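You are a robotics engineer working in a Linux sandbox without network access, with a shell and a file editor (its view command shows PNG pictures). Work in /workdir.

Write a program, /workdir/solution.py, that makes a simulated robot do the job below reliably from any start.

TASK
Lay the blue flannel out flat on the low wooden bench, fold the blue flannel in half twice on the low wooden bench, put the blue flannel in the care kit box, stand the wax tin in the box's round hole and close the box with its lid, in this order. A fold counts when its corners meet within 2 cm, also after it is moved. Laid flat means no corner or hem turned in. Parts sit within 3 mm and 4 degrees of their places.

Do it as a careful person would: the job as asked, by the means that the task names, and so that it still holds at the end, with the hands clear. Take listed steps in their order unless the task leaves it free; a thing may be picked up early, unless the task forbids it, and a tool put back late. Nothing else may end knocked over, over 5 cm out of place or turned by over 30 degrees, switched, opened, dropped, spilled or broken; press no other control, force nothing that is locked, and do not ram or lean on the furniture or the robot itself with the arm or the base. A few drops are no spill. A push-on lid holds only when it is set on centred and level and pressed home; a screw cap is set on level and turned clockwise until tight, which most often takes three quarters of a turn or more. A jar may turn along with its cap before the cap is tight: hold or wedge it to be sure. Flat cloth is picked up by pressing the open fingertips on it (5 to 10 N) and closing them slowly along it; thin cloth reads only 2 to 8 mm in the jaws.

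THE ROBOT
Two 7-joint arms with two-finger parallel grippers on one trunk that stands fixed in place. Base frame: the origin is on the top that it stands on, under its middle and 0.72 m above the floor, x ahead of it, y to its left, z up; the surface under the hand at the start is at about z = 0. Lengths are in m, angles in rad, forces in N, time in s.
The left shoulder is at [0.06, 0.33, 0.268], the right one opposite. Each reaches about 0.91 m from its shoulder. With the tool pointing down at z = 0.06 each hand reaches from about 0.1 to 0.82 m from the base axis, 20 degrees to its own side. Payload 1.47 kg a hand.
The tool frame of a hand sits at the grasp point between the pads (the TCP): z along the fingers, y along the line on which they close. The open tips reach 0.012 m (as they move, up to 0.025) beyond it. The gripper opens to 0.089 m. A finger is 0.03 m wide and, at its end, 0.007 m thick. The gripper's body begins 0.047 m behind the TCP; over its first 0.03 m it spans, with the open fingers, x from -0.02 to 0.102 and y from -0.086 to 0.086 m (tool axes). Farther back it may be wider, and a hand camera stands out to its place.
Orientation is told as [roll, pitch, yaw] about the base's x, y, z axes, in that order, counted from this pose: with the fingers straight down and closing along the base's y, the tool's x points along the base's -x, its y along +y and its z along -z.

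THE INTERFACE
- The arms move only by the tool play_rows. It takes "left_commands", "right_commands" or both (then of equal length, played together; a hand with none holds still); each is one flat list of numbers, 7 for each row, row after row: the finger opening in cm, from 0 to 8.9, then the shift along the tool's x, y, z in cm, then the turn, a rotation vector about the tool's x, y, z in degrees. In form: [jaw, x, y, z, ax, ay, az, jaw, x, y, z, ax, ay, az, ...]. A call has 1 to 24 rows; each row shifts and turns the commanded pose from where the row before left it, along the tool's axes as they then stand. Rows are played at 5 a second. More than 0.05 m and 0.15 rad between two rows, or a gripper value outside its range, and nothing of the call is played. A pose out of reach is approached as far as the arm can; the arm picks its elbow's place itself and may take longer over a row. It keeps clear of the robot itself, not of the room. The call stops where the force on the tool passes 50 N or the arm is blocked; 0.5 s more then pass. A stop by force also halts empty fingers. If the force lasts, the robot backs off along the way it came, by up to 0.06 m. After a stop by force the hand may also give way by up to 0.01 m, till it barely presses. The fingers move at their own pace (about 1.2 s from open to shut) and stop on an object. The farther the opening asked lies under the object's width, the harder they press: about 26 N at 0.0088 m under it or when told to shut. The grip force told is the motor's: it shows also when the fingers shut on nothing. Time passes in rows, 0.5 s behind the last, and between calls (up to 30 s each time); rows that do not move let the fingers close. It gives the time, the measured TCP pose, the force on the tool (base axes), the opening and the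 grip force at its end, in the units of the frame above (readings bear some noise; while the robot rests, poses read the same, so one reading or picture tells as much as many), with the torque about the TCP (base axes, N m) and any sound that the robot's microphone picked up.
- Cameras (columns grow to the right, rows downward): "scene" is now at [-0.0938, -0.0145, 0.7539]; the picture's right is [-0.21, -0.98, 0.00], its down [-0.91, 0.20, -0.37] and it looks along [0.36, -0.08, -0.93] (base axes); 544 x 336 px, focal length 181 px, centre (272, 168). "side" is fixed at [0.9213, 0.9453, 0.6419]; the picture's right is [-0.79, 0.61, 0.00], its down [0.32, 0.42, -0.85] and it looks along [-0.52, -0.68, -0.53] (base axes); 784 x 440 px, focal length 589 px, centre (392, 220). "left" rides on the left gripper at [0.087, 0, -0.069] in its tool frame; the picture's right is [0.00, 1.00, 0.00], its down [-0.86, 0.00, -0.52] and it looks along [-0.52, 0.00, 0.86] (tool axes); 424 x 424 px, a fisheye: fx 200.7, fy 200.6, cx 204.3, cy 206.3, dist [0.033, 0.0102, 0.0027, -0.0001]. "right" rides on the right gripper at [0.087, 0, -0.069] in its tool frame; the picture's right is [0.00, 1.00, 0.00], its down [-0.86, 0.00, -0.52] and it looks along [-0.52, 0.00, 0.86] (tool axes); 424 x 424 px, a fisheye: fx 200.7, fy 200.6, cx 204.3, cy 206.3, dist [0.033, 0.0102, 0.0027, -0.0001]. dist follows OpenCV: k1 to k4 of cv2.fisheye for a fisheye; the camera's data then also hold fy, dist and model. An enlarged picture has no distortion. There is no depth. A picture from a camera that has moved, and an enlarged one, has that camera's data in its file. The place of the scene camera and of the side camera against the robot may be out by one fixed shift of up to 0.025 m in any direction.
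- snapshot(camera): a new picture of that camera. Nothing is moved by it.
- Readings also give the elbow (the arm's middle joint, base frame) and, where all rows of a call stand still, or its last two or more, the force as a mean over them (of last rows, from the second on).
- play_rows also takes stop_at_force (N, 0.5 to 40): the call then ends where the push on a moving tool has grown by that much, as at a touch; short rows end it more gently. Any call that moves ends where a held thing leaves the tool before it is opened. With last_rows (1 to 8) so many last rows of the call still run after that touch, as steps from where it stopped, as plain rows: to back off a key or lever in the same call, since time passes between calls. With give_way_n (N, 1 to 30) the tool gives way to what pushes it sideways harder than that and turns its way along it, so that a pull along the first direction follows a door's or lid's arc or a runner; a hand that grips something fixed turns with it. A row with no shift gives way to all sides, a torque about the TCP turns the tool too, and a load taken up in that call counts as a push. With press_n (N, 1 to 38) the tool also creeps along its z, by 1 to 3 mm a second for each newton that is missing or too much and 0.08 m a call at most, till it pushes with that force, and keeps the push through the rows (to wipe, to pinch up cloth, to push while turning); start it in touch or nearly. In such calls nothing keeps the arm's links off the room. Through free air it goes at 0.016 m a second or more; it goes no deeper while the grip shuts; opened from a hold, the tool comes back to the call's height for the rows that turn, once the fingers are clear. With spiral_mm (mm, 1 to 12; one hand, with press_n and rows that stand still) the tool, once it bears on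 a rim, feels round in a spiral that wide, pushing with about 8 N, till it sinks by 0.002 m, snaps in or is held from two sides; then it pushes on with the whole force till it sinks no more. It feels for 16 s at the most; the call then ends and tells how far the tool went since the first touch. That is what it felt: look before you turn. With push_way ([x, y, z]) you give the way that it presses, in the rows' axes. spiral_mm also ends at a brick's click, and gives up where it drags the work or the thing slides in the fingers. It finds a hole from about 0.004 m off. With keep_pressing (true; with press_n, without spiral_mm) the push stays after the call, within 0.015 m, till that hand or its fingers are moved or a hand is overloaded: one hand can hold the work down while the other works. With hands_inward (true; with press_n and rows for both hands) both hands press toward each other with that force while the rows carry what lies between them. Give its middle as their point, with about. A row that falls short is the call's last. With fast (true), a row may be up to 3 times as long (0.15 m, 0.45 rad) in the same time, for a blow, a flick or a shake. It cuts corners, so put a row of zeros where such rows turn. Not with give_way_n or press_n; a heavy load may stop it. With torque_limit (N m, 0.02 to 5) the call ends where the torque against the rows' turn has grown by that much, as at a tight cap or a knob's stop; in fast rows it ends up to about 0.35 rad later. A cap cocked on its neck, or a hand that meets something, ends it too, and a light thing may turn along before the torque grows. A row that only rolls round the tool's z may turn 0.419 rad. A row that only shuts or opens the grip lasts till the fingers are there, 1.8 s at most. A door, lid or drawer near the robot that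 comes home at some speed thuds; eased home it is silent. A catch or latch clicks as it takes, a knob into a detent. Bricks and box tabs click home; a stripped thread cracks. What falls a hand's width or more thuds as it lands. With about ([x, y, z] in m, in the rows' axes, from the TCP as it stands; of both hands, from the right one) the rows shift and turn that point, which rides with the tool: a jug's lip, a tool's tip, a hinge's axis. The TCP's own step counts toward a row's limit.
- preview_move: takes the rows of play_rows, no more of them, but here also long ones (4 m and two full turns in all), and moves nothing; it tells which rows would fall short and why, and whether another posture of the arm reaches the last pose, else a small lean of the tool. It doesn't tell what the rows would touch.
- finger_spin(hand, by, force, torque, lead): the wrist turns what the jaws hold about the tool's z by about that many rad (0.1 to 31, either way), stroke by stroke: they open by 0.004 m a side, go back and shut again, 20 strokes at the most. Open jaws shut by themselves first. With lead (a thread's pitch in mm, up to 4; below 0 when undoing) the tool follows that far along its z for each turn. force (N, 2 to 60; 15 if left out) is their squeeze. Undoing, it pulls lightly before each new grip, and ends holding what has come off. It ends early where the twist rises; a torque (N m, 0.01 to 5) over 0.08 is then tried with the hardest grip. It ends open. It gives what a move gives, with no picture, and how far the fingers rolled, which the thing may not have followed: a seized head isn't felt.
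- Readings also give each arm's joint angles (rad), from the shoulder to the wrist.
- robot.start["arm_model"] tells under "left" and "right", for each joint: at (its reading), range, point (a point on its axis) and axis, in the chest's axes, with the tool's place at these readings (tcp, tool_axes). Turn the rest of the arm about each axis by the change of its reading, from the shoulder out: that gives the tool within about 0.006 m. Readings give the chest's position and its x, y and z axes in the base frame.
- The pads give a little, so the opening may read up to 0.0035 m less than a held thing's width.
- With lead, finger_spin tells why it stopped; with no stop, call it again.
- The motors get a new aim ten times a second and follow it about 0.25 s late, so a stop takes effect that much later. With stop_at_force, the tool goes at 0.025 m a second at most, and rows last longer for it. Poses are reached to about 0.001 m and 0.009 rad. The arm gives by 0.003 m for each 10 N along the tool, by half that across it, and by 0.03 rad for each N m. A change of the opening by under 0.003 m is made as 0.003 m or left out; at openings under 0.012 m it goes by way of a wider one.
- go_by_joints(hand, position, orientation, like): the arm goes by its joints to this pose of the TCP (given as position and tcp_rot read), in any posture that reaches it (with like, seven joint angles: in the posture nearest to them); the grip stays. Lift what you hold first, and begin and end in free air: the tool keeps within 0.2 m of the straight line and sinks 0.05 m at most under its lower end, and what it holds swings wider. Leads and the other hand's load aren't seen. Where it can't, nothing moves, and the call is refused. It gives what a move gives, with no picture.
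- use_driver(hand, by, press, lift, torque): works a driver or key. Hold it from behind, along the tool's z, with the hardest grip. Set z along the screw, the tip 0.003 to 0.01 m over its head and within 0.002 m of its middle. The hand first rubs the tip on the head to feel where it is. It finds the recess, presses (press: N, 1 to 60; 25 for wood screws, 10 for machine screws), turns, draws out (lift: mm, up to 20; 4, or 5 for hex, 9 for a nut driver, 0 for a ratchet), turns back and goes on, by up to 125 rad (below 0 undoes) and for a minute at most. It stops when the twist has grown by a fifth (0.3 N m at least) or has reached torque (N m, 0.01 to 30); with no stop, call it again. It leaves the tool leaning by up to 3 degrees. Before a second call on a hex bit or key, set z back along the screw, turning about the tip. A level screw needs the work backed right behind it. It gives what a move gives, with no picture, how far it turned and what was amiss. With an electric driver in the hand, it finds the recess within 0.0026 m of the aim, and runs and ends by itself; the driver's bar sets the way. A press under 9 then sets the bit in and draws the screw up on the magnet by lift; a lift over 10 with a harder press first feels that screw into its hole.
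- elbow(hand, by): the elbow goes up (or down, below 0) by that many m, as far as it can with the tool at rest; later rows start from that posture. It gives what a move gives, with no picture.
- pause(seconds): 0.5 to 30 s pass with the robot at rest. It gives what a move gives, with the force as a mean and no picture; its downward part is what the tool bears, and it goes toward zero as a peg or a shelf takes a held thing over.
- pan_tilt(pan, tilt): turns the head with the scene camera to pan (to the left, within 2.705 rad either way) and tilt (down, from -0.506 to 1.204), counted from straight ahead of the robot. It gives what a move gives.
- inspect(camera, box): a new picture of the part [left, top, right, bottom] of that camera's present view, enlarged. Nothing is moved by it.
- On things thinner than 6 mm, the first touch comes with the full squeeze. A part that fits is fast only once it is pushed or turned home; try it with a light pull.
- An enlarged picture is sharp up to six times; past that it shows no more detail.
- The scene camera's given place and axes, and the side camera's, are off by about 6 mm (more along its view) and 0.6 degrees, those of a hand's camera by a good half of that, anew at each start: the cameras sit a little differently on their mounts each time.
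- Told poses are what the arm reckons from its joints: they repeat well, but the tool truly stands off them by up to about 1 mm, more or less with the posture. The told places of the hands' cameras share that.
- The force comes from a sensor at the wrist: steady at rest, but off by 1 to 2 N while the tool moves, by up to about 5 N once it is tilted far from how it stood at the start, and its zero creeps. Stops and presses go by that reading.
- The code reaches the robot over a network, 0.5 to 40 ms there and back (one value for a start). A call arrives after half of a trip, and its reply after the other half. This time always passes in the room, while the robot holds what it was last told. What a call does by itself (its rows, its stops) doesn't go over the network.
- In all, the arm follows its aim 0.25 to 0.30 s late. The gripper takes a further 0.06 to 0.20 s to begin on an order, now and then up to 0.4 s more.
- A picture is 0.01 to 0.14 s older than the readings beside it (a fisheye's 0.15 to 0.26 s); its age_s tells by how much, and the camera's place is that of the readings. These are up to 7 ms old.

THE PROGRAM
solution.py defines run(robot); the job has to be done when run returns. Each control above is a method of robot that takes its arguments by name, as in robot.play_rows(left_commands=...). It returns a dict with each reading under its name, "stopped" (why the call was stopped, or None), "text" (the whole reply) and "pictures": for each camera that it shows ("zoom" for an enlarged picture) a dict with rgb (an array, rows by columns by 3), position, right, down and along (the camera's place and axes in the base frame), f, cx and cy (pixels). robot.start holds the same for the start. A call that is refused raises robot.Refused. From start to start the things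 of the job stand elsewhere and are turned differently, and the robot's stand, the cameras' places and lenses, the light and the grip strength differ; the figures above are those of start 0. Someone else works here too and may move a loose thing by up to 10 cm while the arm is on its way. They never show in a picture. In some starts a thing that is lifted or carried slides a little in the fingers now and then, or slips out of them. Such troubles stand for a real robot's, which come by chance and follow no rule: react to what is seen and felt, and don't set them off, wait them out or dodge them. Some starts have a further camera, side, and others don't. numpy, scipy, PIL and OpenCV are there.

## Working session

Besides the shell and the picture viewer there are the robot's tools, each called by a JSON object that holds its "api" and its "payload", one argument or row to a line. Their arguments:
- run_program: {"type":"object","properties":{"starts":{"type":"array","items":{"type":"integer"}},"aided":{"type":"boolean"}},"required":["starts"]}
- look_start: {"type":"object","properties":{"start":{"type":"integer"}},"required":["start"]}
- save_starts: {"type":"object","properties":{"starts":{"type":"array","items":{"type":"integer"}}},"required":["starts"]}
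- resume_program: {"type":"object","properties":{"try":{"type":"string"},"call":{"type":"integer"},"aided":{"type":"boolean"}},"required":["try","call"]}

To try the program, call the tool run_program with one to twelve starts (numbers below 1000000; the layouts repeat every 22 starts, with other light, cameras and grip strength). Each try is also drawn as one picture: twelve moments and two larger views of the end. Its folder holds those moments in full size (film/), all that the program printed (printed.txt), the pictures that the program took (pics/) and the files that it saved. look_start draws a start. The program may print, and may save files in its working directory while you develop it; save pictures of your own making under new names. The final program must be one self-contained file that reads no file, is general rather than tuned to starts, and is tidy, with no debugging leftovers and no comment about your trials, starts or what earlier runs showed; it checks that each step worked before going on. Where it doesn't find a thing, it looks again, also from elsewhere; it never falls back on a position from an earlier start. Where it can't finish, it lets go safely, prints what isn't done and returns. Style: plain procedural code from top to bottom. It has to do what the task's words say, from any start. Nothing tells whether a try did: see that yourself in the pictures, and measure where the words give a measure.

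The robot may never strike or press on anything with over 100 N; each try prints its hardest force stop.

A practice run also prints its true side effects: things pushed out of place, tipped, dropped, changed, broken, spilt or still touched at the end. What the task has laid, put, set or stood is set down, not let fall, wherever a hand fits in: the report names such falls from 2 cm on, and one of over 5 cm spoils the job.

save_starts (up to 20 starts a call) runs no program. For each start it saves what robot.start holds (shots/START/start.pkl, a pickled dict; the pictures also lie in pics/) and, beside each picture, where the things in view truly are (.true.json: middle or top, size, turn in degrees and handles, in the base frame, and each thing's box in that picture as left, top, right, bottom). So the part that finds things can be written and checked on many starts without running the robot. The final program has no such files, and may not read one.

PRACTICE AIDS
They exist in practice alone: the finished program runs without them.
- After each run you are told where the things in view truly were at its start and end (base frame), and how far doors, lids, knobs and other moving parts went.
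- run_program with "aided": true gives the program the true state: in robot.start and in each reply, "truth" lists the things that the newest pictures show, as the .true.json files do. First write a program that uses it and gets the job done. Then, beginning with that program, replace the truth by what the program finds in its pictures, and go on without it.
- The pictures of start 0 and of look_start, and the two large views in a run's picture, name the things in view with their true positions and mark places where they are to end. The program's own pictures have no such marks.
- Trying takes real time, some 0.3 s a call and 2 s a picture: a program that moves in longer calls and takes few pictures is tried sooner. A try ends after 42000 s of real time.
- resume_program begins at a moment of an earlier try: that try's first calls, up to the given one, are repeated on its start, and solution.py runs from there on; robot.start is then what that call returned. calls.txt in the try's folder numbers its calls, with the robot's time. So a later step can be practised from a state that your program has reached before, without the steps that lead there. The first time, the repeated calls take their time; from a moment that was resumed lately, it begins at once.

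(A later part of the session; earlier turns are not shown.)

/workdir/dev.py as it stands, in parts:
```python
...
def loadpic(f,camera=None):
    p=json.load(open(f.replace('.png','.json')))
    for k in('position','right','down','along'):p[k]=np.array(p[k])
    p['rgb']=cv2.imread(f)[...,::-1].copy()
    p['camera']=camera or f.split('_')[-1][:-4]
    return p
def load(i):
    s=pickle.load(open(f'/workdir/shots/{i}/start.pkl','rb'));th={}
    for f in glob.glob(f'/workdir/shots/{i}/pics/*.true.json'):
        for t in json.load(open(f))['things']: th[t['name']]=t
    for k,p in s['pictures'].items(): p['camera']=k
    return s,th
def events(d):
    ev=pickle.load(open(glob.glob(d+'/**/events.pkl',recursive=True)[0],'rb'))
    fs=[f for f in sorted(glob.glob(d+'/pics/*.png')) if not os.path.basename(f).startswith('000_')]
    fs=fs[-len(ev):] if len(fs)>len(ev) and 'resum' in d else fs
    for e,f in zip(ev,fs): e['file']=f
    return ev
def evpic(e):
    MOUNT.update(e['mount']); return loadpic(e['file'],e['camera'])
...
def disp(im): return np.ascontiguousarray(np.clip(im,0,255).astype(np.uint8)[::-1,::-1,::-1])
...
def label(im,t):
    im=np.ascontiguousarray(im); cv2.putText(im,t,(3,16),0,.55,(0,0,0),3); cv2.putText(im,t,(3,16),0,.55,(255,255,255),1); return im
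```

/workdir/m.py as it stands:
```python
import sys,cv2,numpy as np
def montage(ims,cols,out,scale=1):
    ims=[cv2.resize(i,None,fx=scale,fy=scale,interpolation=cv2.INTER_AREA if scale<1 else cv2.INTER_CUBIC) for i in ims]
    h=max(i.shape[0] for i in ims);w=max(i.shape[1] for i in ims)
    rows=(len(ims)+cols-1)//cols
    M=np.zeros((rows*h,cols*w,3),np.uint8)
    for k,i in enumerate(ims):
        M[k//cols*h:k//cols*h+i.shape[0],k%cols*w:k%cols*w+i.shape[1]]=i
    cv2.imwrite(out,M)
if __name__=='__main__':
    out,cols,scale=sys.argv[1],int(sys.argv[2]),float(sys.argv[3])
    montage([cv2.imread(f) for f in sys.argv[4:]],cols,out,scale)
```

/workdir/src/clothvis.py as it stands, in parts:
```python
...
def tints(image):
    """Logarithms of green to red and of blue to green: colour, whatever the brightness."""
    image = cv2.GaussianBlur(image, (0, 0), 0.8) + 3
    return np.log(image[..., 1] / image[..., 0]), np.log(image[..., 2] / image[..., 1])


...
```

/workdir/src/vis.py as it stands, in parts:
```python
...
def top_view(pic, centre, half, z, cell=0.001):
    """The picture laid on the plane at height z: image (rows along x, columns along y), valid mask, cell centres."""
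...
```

View /workdir/v/a.png

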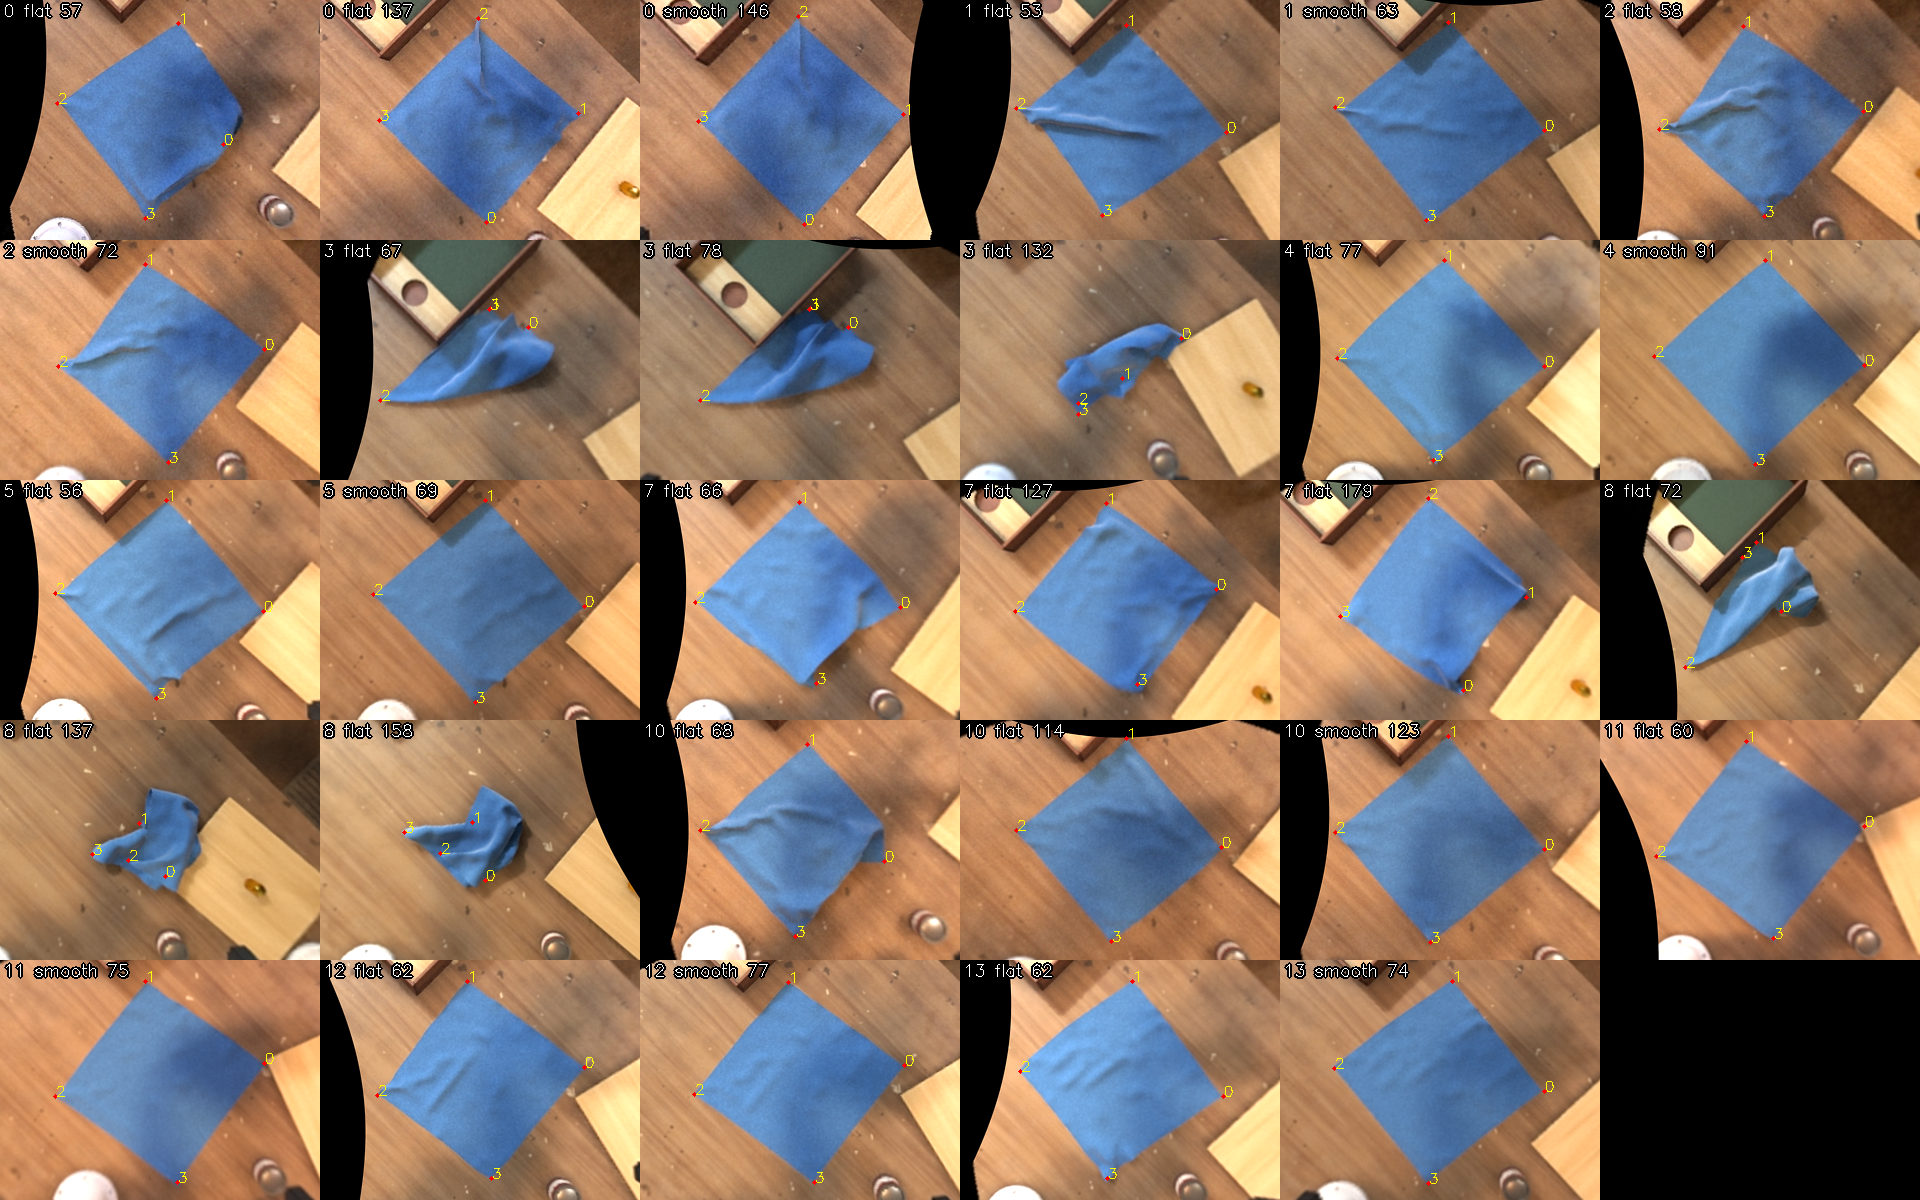

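```bash
cd /workdir; cat > /tmp/t1.py <<'E'
exec(open('/workdir/dev.py').read())
data={}
for d in sorted(glob.glob('runs/00[467]_start*')):
    try: ev=events(d)
    except Exception as e: print(d,e); continue
    tags=[e['tag'] for e in ev]
    sv=[e for e in ev if e['tag'] in('survey','heap')][:4]
    # motion of things over time
    mv={}
    for e in ev:
        for t in e['truth'] or []:
            if t['name'] in('red wax tin','maple box lid','care kit box'):
                c=np.array(t['centre']); mv.setdefault(t['name'],[c,0]); mv[t['name']][1]=max(mv[t['name']][1],np.linalg.norm(c-mv[t['name']][0]))
    print(d,len(sv),sorted(set(tags))[:4] if not sv else '',{k[:5]:round(v[1],3) for k,v in mv.items() if v[1]>0.002})
E
python3 /tmp/t1.py; cat runs/004_start6/log.txt | head -20 | cut -c1-200; cat src/e1.py | head -50
```

```text
runs/004_start1 list index out of range
runs/004_start20 list index out of range
runs/004_start6 list index out of range
runs/004_start9 list index out of range
runs/006_start0 4  {}
runs/006_start1 4  {}
runs/006_start10 4  {}
runs/006_start11 4  {}
runs/006_start12 4  {'red w': np.float64(0.009)}
runs/006_start13 4  {}
runs/006_start2 4  {}
runs/006_start3 4  {}
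runs/006_start4 4  {'care ': np.float64(0.033)}
runs/006_start5 4  {}
runs/006_start7 4  {}
runs/006_start8 4  {'care ': np.float64(0.008)}
runs/007_start0 4  {}
runs/007_start1 4  {}
runs/007_start10 4  {}
runs/007_start11 4  {}
runs/007_start12 4  {}
runs/007_start13 4  {}
runs/007_start2 4  {}
runs/007_start3 4  {'maple': np.float64(0.011), 'care ': np.float64(0.042)}
runs/007_start4 4  {}
runs/007_start5 4  {}
runs/007_start7 4  {}
runs/007_start8 4  {'care ': np.float64(0.067)}
def run(robot):
    RB[0] = robot
    S.update(robot.start)
    T = time.time()
    print(S["truth"])
    cl = truth("blue flannel")
    h = "left"
    r = move({h: way(h, [0.35, 0.33, 0.05], yaw=-0.8)})
    print(r["text"], list(r["pictures"]))
    for j in (0.089, 0.06, 0.04, 0.02, 0.0):
        move({h: way(h, [0.35, 0.33, 0.032], jaw=j)}, hold=2); show("above", h)
        r = move({h: way(h, [0.35, 0.33, 0.0])}, step=0.004, stop_at_force=3); show("touch", h)
        print(time.time() - T)
    print(r["text"])
    move({h: way(h, [0.35, 0.33, 0.1], jaw=0.04)})
    c2, c3 = np.array(cl["own_corners"][2]), np.array(cl["own_corners"][3])
    cen = np.array(cl["centre"])
    move({"right": way("right", [0.3, -0.2, 0.25], yaw=-0.3)})
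    r = call("inspect", camera="scene", box=[200, 95, 290, 175]); print({k: (v.shape if k == "rgb" else v) for k, v in r["pictures"]["zoom"].items()})
    move({h: way(h, [0.42, 0.15, 0.2], yaw=-1.5)}); show("look", h)
    r = call("snapshot", camera="left")
    r = call("inspect", camera="left", box=[130, 20, 290, 180]); print({k: (v.shape if k == "rgb" else v) for k, v in r["pictures"]["zoom"].items()})
    print(time.time() - T)
    for h, c in (("left", c2), ("right", c3)):
        d = (cen - c)[:2]; d /= np.linalg.norm(d)
        g = c[:2] + d * 0.02
        yaw = np.arctan2(d[1], d[0])
        yaw = unwrap_yaw(h, g, yaw)
        if yaw - azimuth(h, g) < -3.5: yaw += np.pi
        move({h: [way(h, [*g, 0.12], yaw=yaw, jaw=0.04), way(h, [*g, 0.032], yaw=yaw, jaw=0.04)]}); show("over", h)
        call("snapshot", camera=h)
        move({h: way(h, [*g, 0.0])}, step=0.004, stop_at_force=3); show("touch", h)
        r = move({h: way(h, jaw=0.0)}, jaw_step=0.005, hold=2, press_n=7); show("pinch", h)
        print(r["text"])
        call("snapshot", camera=h)
        move({h: way(h, [*g, 0.06])}); show("lift", h)
        call("snapshot", camera=h)
        print(time.time() - T)
    m = np.array([0.36, 0.1, 0.36])
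    for half in (0.09, 0.11, 0.12, 0.13):
        move({"left": way("left", m + [0, half, 0], yaw=-1.57), "right": way("right", m - [0, half, 0], yaw=-1.57-3.14)}, step=0.03)
        show("up", "left"); show("up", "right")
        call("snapshot", camera="side")
        print(truth("blue flannel"))
    print(time.time() - T)cat: runs/004_start6/log.txt: No such file or directory
```

```bash
cd /workdir; cat > /tmp/t1.py <<'E'
exec(open('/workdir/dev.py').read())
for d in ('runs/006_start4','runs/006_start8','runs/007_start3','runs/007_start8','runs/006_start12'):
    last={}
    for e in events(d):
        for t in e['truth'] or []:
            if t['name'] in('red wax tin','maple box lid','care kit box'):
                c=np.array(t['centre']+[t['yaw']/1000])
                if t['name'] in last and np.linalg.norm(c-last[t['name']][0])>0.002: print(d,t['name'],last[t['name']][1:],'->',e['tag'],e['clock'],c-last[t['name']][0])
                last[t['name']]=(c,e['tag'],e['clock'])
E
python3 /tmp/t1.py; grep -n "stopped\|fell" runs/007_start8/log.txt runs/006_start4/log.txt | cut -c1-220; ls runs/004_start6/pics | head -40; cat src/e2.py
```

```text
runs/006_start4 care kit box ('laid', 73.1) -> laid free 75.4 [ 0.023 -0.023  0.     0.002]
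runs/006_start8 care kit box ('laid', 76.2) -> laid free 78.7 [-0.005 -0.006  0.    -0.001]
runs/007_start3 care kit box ('flat', 77.9) -> again 103.3 [ 0.036  0.021  0.    -0.005]
runs/007_start3 maple box lid ('taut', 121.4) -> laid 125.4 [ 0.008 -0.008  0.    -0.003]
runs/007_start8 care kit box ('laid free', 67.2) -> again 98.5 [ 0.063  0.023  0.    -0.002]
runs/006_start12 red wax tin ('fold landed', 76.4) -> fold free 79.3 [-0.005  0.008  0.    -0.006]
runs/007_start8/log.txt:49:[ 151.7  1146] fell short right [ 0.2729  0.0906  0.007  -2.8039 -0.      0.      0.035 ] clock: 151.7
runs/007_start8/log.txt:70:[ 156.0  1175] stopped stopped in row 6 (left hand): the force on the tool passed its limit at 60 N (the readings are from after the stop) (hand on the other arm); the commanded pose is now the
runs/006_start4/log.txt:58:[  73.1   368] stopped stopped in row 15 (left hand): the force on the tool passed its limit at 50 N (the readings are from after the stop); the commanded pose is now the measured one
runs/006_start4/log.txt:62:[  75.4   397] stopped stopped in row 3 (left hand): the held thing left the tool; the commanded pose is now the measured one
000_left.json
000_left.png
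000_right.json
000_right.png
000_scene.json
000_scene.png
000_side.json
000_side.png
003_scene.json
003_scene.png
004_zoom.json
004_zoom.png
006_left.json
006_left.png
007_zoom.json
007_zoom.png
009_left.json
009_left.png
010_zoom.json
010_zoom.png
013_left.json
013_left.png
014_zoom.json
014_zoom.png
016_left.json
016_left.png
017_zoom.json
017_zoom.png
019_left.json
019_left.png
022_left.json
022_left.png
def run(robot):
    RB[0] = robot
    S.update(robot.start)
    T = time.time()
    print("wall", T)
    V = (0, 0)
    box = np.array(truth("care kit box inside")["top"])[:2] + [-0.025, 0.025]
    lid = np.array(truth("maple box lid")["centre"])[:2]
    tin = np.array(truth("red wax tin")["centre"])[:2]
    cl = np.array(truth("blue flannel")["centre"])[:2]
    def over(h, c, z, yaw, ahead=0.04):
        return way(h, [*(c + (0.087 - ahead) * np.array([np.cos(yaw), np.sin(yaw)])), z], yaw=yaw, lean=V)
    call("pan_tilt", pan=0.15, tilt=1.1)
    move({"left": way("left", [0.3, 0.55, 0.3], yaw=-0.6, lean=V), "right": way("right", [0.38, -0.42, 0.3], yaw=-0.6, lean=V)}, step=0.1, turn=0.3, fast=True)
    show("park", "left"); show("park", "right")
    call("snapshot", camera="scene")
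    call("inspect", camera="scene", box=[170, 70, 400, 240])
    h = "left"
    for yaw, z in ((-0.7, 0.24), (-2.2, 0.2), (-3.7, 0.24)):
        move({h: over(h, box, z, yaw)}, step=0.12, turn=0.4, fast=True, hold=1); show("box", h)
        call("snapshot", camera=h)
        call("inspect", camera=h, box=[90, 30, 320, 260])
    move({h: over(h, cl, 0.17, -3.7)}, step=0.12, turn=0.4, fast=True, hold=1); show("cloth", h)
    call("snapshot", camera=h)
    call("inspect", camera=h, box=[110, 50, 300, 240])
    move({h: over(h, lid, 0.22, -3.7)}, step=0.12, turn=0.4, fast=True, hold=1); show("lid", h)
    call("snapshot", camera=h)
    move({h: over(h, tin + [0.05, 0.03], 0.15, -2.5, 0.0)}, step=0.12, turn=0.4, fast=True, hold=1); show("tin", h)
    call("snapshot", camera=h)
    print(time.time() - T)
```

```bash
cd /workdir; cat m.py; cat > /tmp/t1.py <<'E'
exec(open('/workdir/dev.py').read())
ims=[]
for d in ('runs/004_start1','runs/004_start20'):
    for f in ('004_zoom','006_left','010_zoom','019_left','022_left'):
        im=cv2.imread(f'{d}/pics/{f}.png'); h,w=im.shape[:2]
        if 'left' in f: im=im[:260]
        im=cv2.resize(im,(480,int(im.shape[0]*480/w)),interpolation=cv2.INTER_AREA if w>480 else cv2.INTER_CUBIC)
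        o=np.zeros((360,480,3),np.uint8); o[:min(360,len(im))]=im[:360]; ims.append(label(o,d[-7:]+f+str((w,h))))
montage(ims,4,'v/a.png',1)
E
python3 /tmp/t1.py
```

```text
import sys,cv2,numpy as np
def montage(ims,cols,out,scale=1):
    ims=[cv2.resize(i,None,fx=scale,fy=scale,interpolation=cv2.INTER_AREA if scale<1 else cv2.INTER_CUBIC) for i in ims]
    h=max(i.shape[0] for i in ims);w=max(i.shape[1] for i in ims)
    rows=(len(ims)+cols-1)//cols
    M=np.zeros((rows*h,cols*w,3),np.uint8)
    for k,i in enumerate(ims):
        M[k//cols*h:k//cols*h+i.shape[0],k%cols*w:k%cols*w+i.shape[1]]=i
    cv2.imwrite(out,M)
if __name__=='__main__':
    out,cols,scale=sys.argv[1],int(sys.argv[2]),float(sys.argv[3])
    montage([cv2.imread(f) for f in sys.argv[4:]],cols,out,scale)
```

View /workdir/v/a.png

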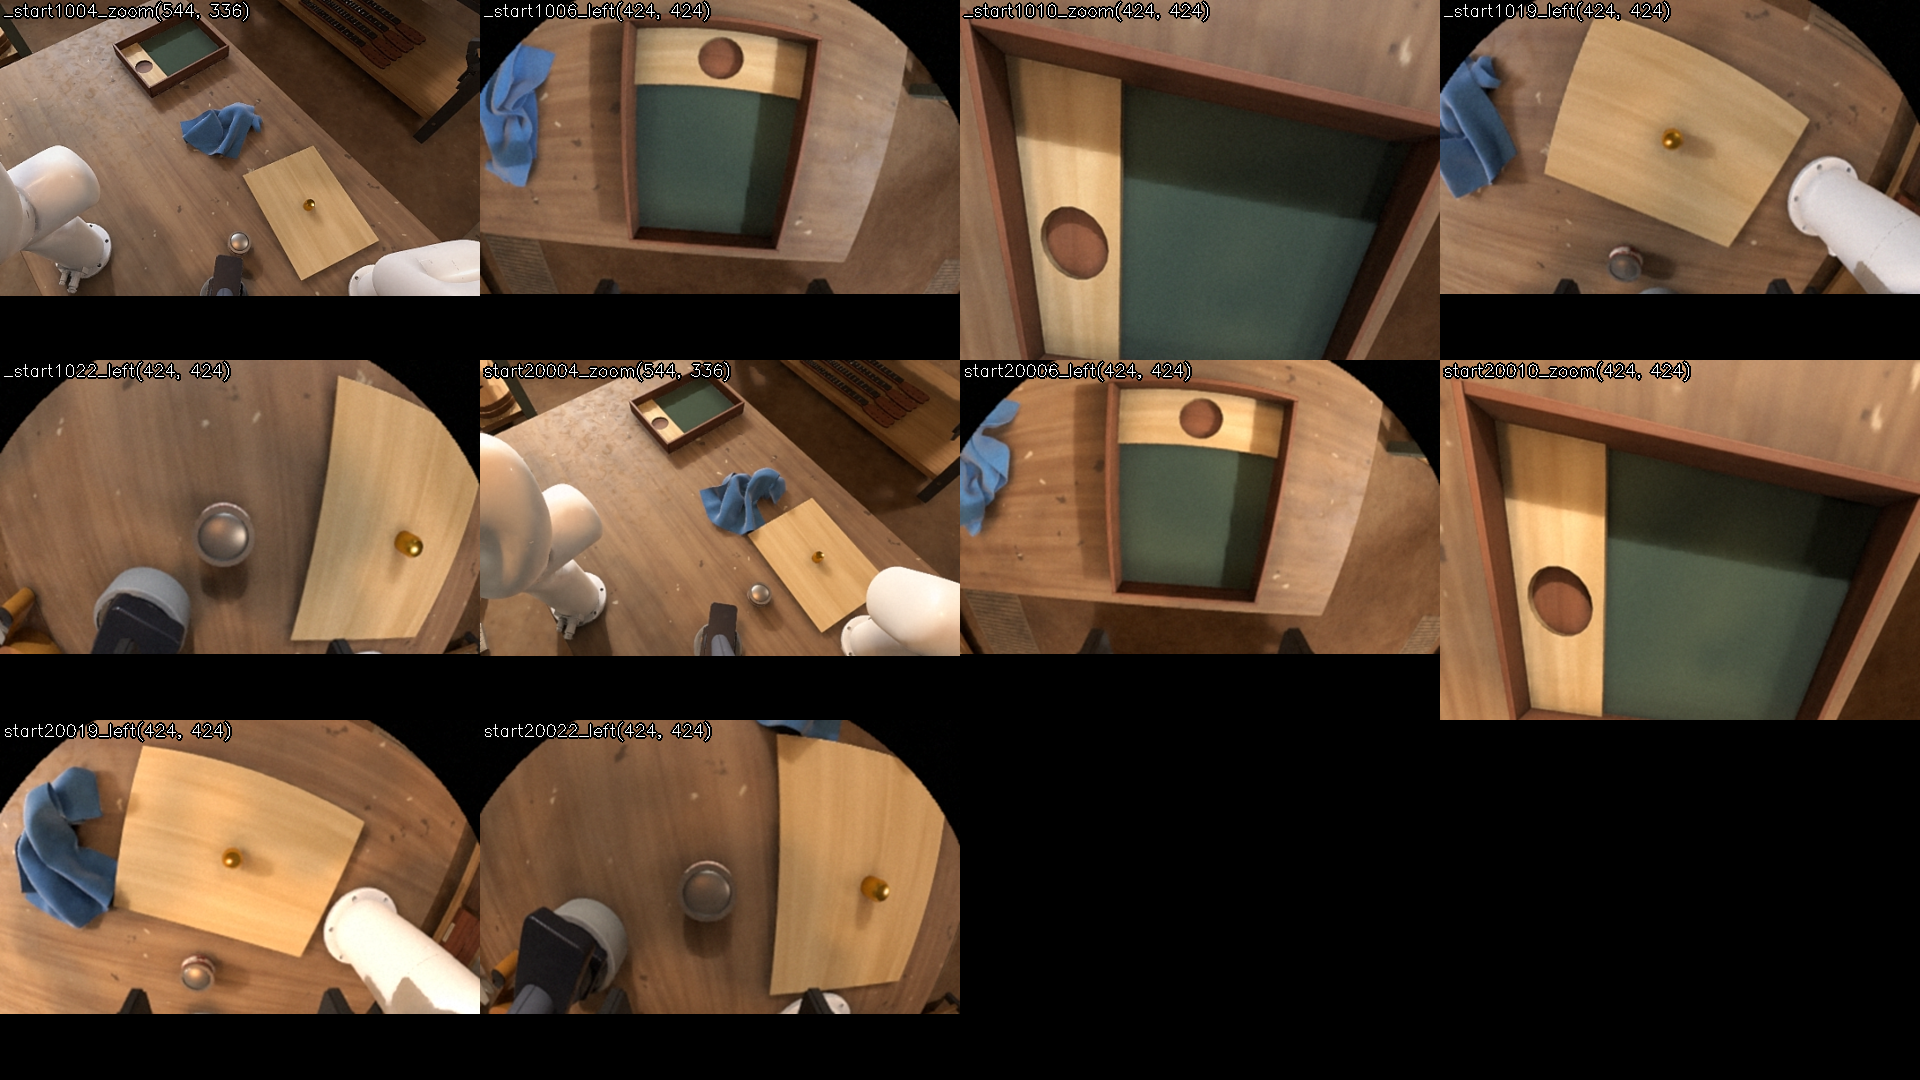

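```bash
cd /workdir; cat > /tmp/t1.py <<'E'
exec(open('/workdir/dev.py').read())
ims=[]
for d in ('007_start0','007_start3','007_start7','007_start11','007_start10','007_start4'):
    ev=events('runs/'+d)
    for e in (ev[0],ev[3]):
        p=evpic(e); im,valid,pts=top_view(p,(0.42,0.03),0.48,0.012,0.003)
        g,b=tints(im); Y=g-b; m=np.median(Y[valid]); 
        print(d,m.round(2),np.median(g[valid]).round(2))
        v=np.clip(128+(Y-m)*300,0,255)*valid
        ims+= [label(disp(im*valid[...,None]),d), disp(np.dstack([v]*3))]
montage(ims,6,'v/a.png',1)
E
python3 /tmp/t1.py
```

```text
007_start0 -0.04 -0.31
007_start0 -0.04 -0.3
007_start3 0.02 -0.21
007_start3 0.02 -0.2
007_start7 0.02 -0.3
007_start7 0.02 -0.28
007_start11 -0.01 -0.38
007_start11 -0.01 -0.37
007_start10 0.01 -0.36
007_start10 0.02 -0.35
007_start4 0.08 -0.27
007_start4 0.09 -0.24
```

View /workdir/v/a.png

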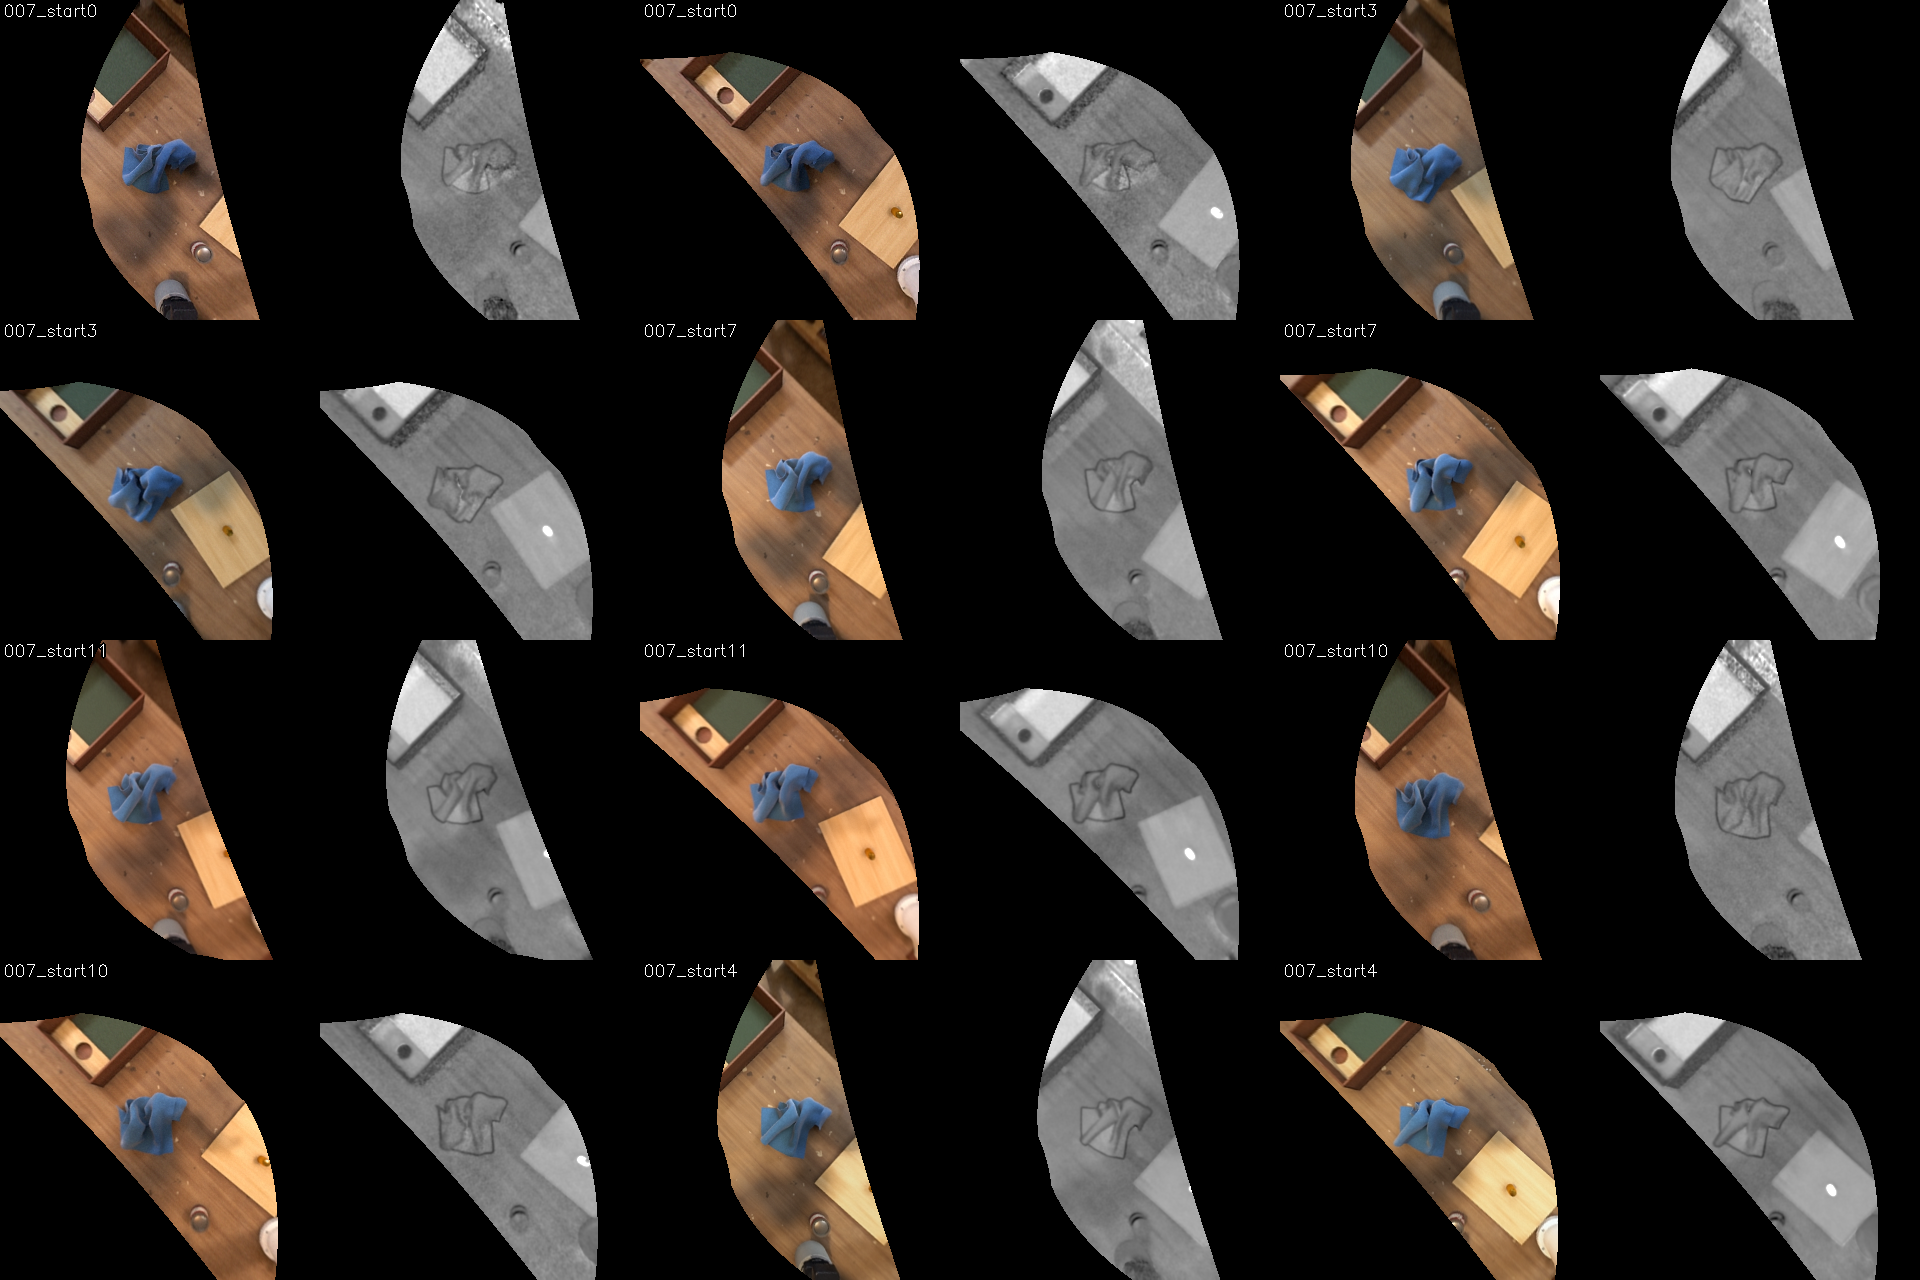

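```bash
cd /workdir; cat > /tmp/t1.py <<'E'
exec(open('/workdir/dev.py').read())
ims=[]
def add(p,c,n):
    im,valid,pts=top_view(p,c,0.06,0.032,0.00075)
    if valid.mean()<0.9: return
    g,b=tints(im); Y=g-b; BR=g+b
    f=lambda v:disp(np.dstack([np.clip(128+(v-np.median(v))*300,0,255)]*3))
    ims.append(np.vstack([label(disp(im),n),f(Y),f(BR)]))
for i in (1,6,9,20):
    s,th=load(i); c=th['red wax tin']['centre']
    for f in ('019_left','022_left'): add(loadpic(f'runs/004_start{i}/pics/{f}.png'),c,str(i))
for i in (0,1,2,3,4,5,7,8,10,11,12,13):
    ev=events(f'runs/007_start{i}'); s,th=load(i); c=th['red wax tin']['centre']
    add(evpic(ev[0]),c,str(i))
    for e in ev:
        if e['tag']=='flat': add(evpic(e),c,str(i)); break
montage(ims[:24],12,'v/a.png',1)
E
python3 /tmp/t1.py
```

```text
Traceback (most recent call last):
  File "/tmp/t1.py", line 11, in <module>
    for f in ('019_left','022_left'): add(loadpic(f'runs/004_start{i}/pics/{f}.png'),c,str(i))
                                          ~~~~~~~^^^^^^^^^^^^^^^^^^^^^^^^^^^^^^^^^^^
  File "<string>", line 8, in loadpic
FileNotFoundError: [Errno 2] No such file or directory: 'runs/004_start9/pics/022_left.json'
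```

View /workdir/v/a.png

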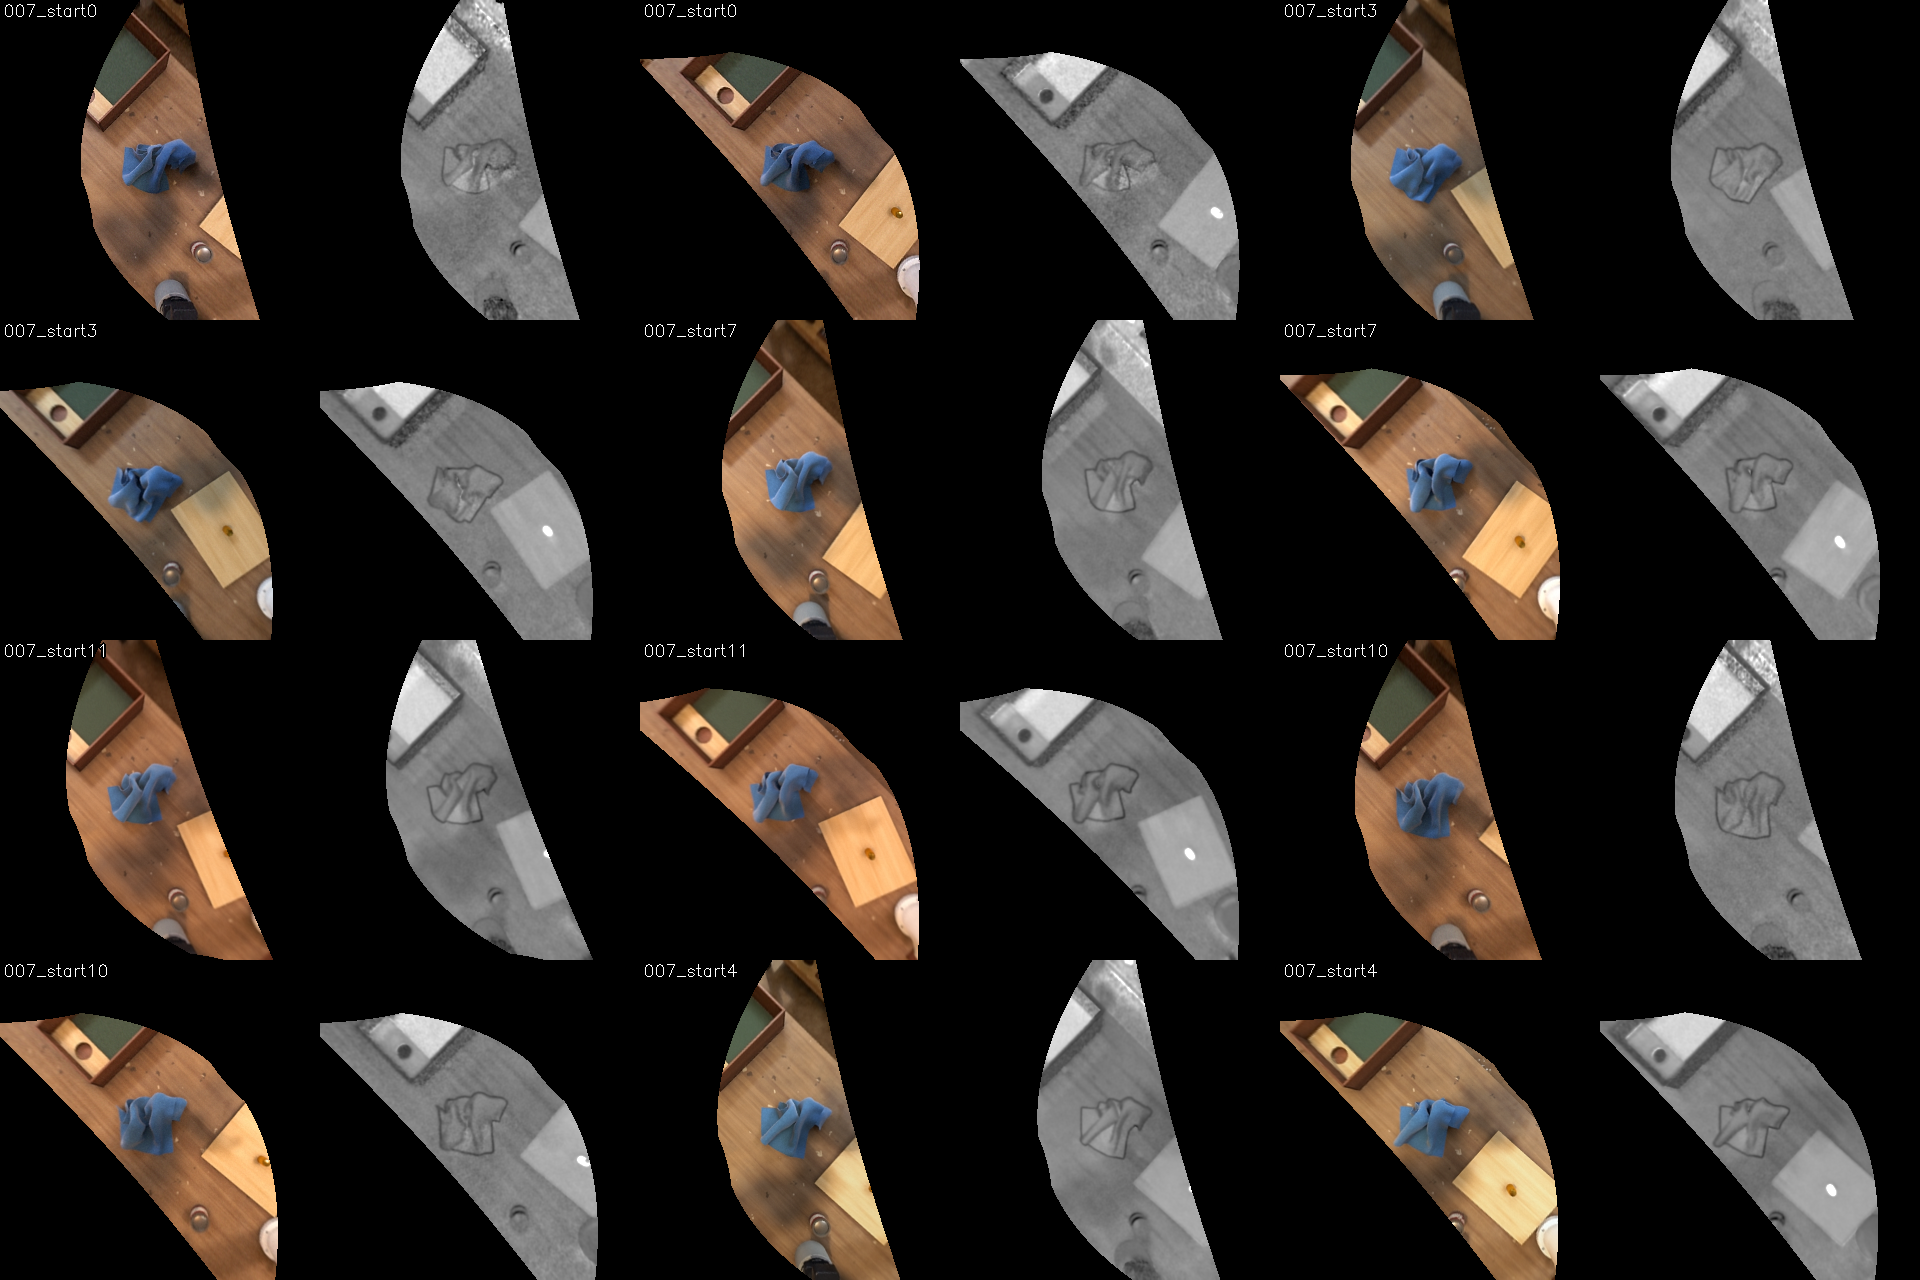

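```bash
cd /workdir; sed -i "s/for f in ('019_left','022_left'): add(loadpic(f'runs\/004_start{i}\/pics\/{f}.png'),c,str(i))/for f in sorted(glob.glob(f'runs\/004_start{i}\/pics\/*_left.png'))[-2:]: add(loadpic(f),c,str(i))/" /tmp/t1.py; python3 /tmp/t1.py && echo ok
```

```text
ok
```

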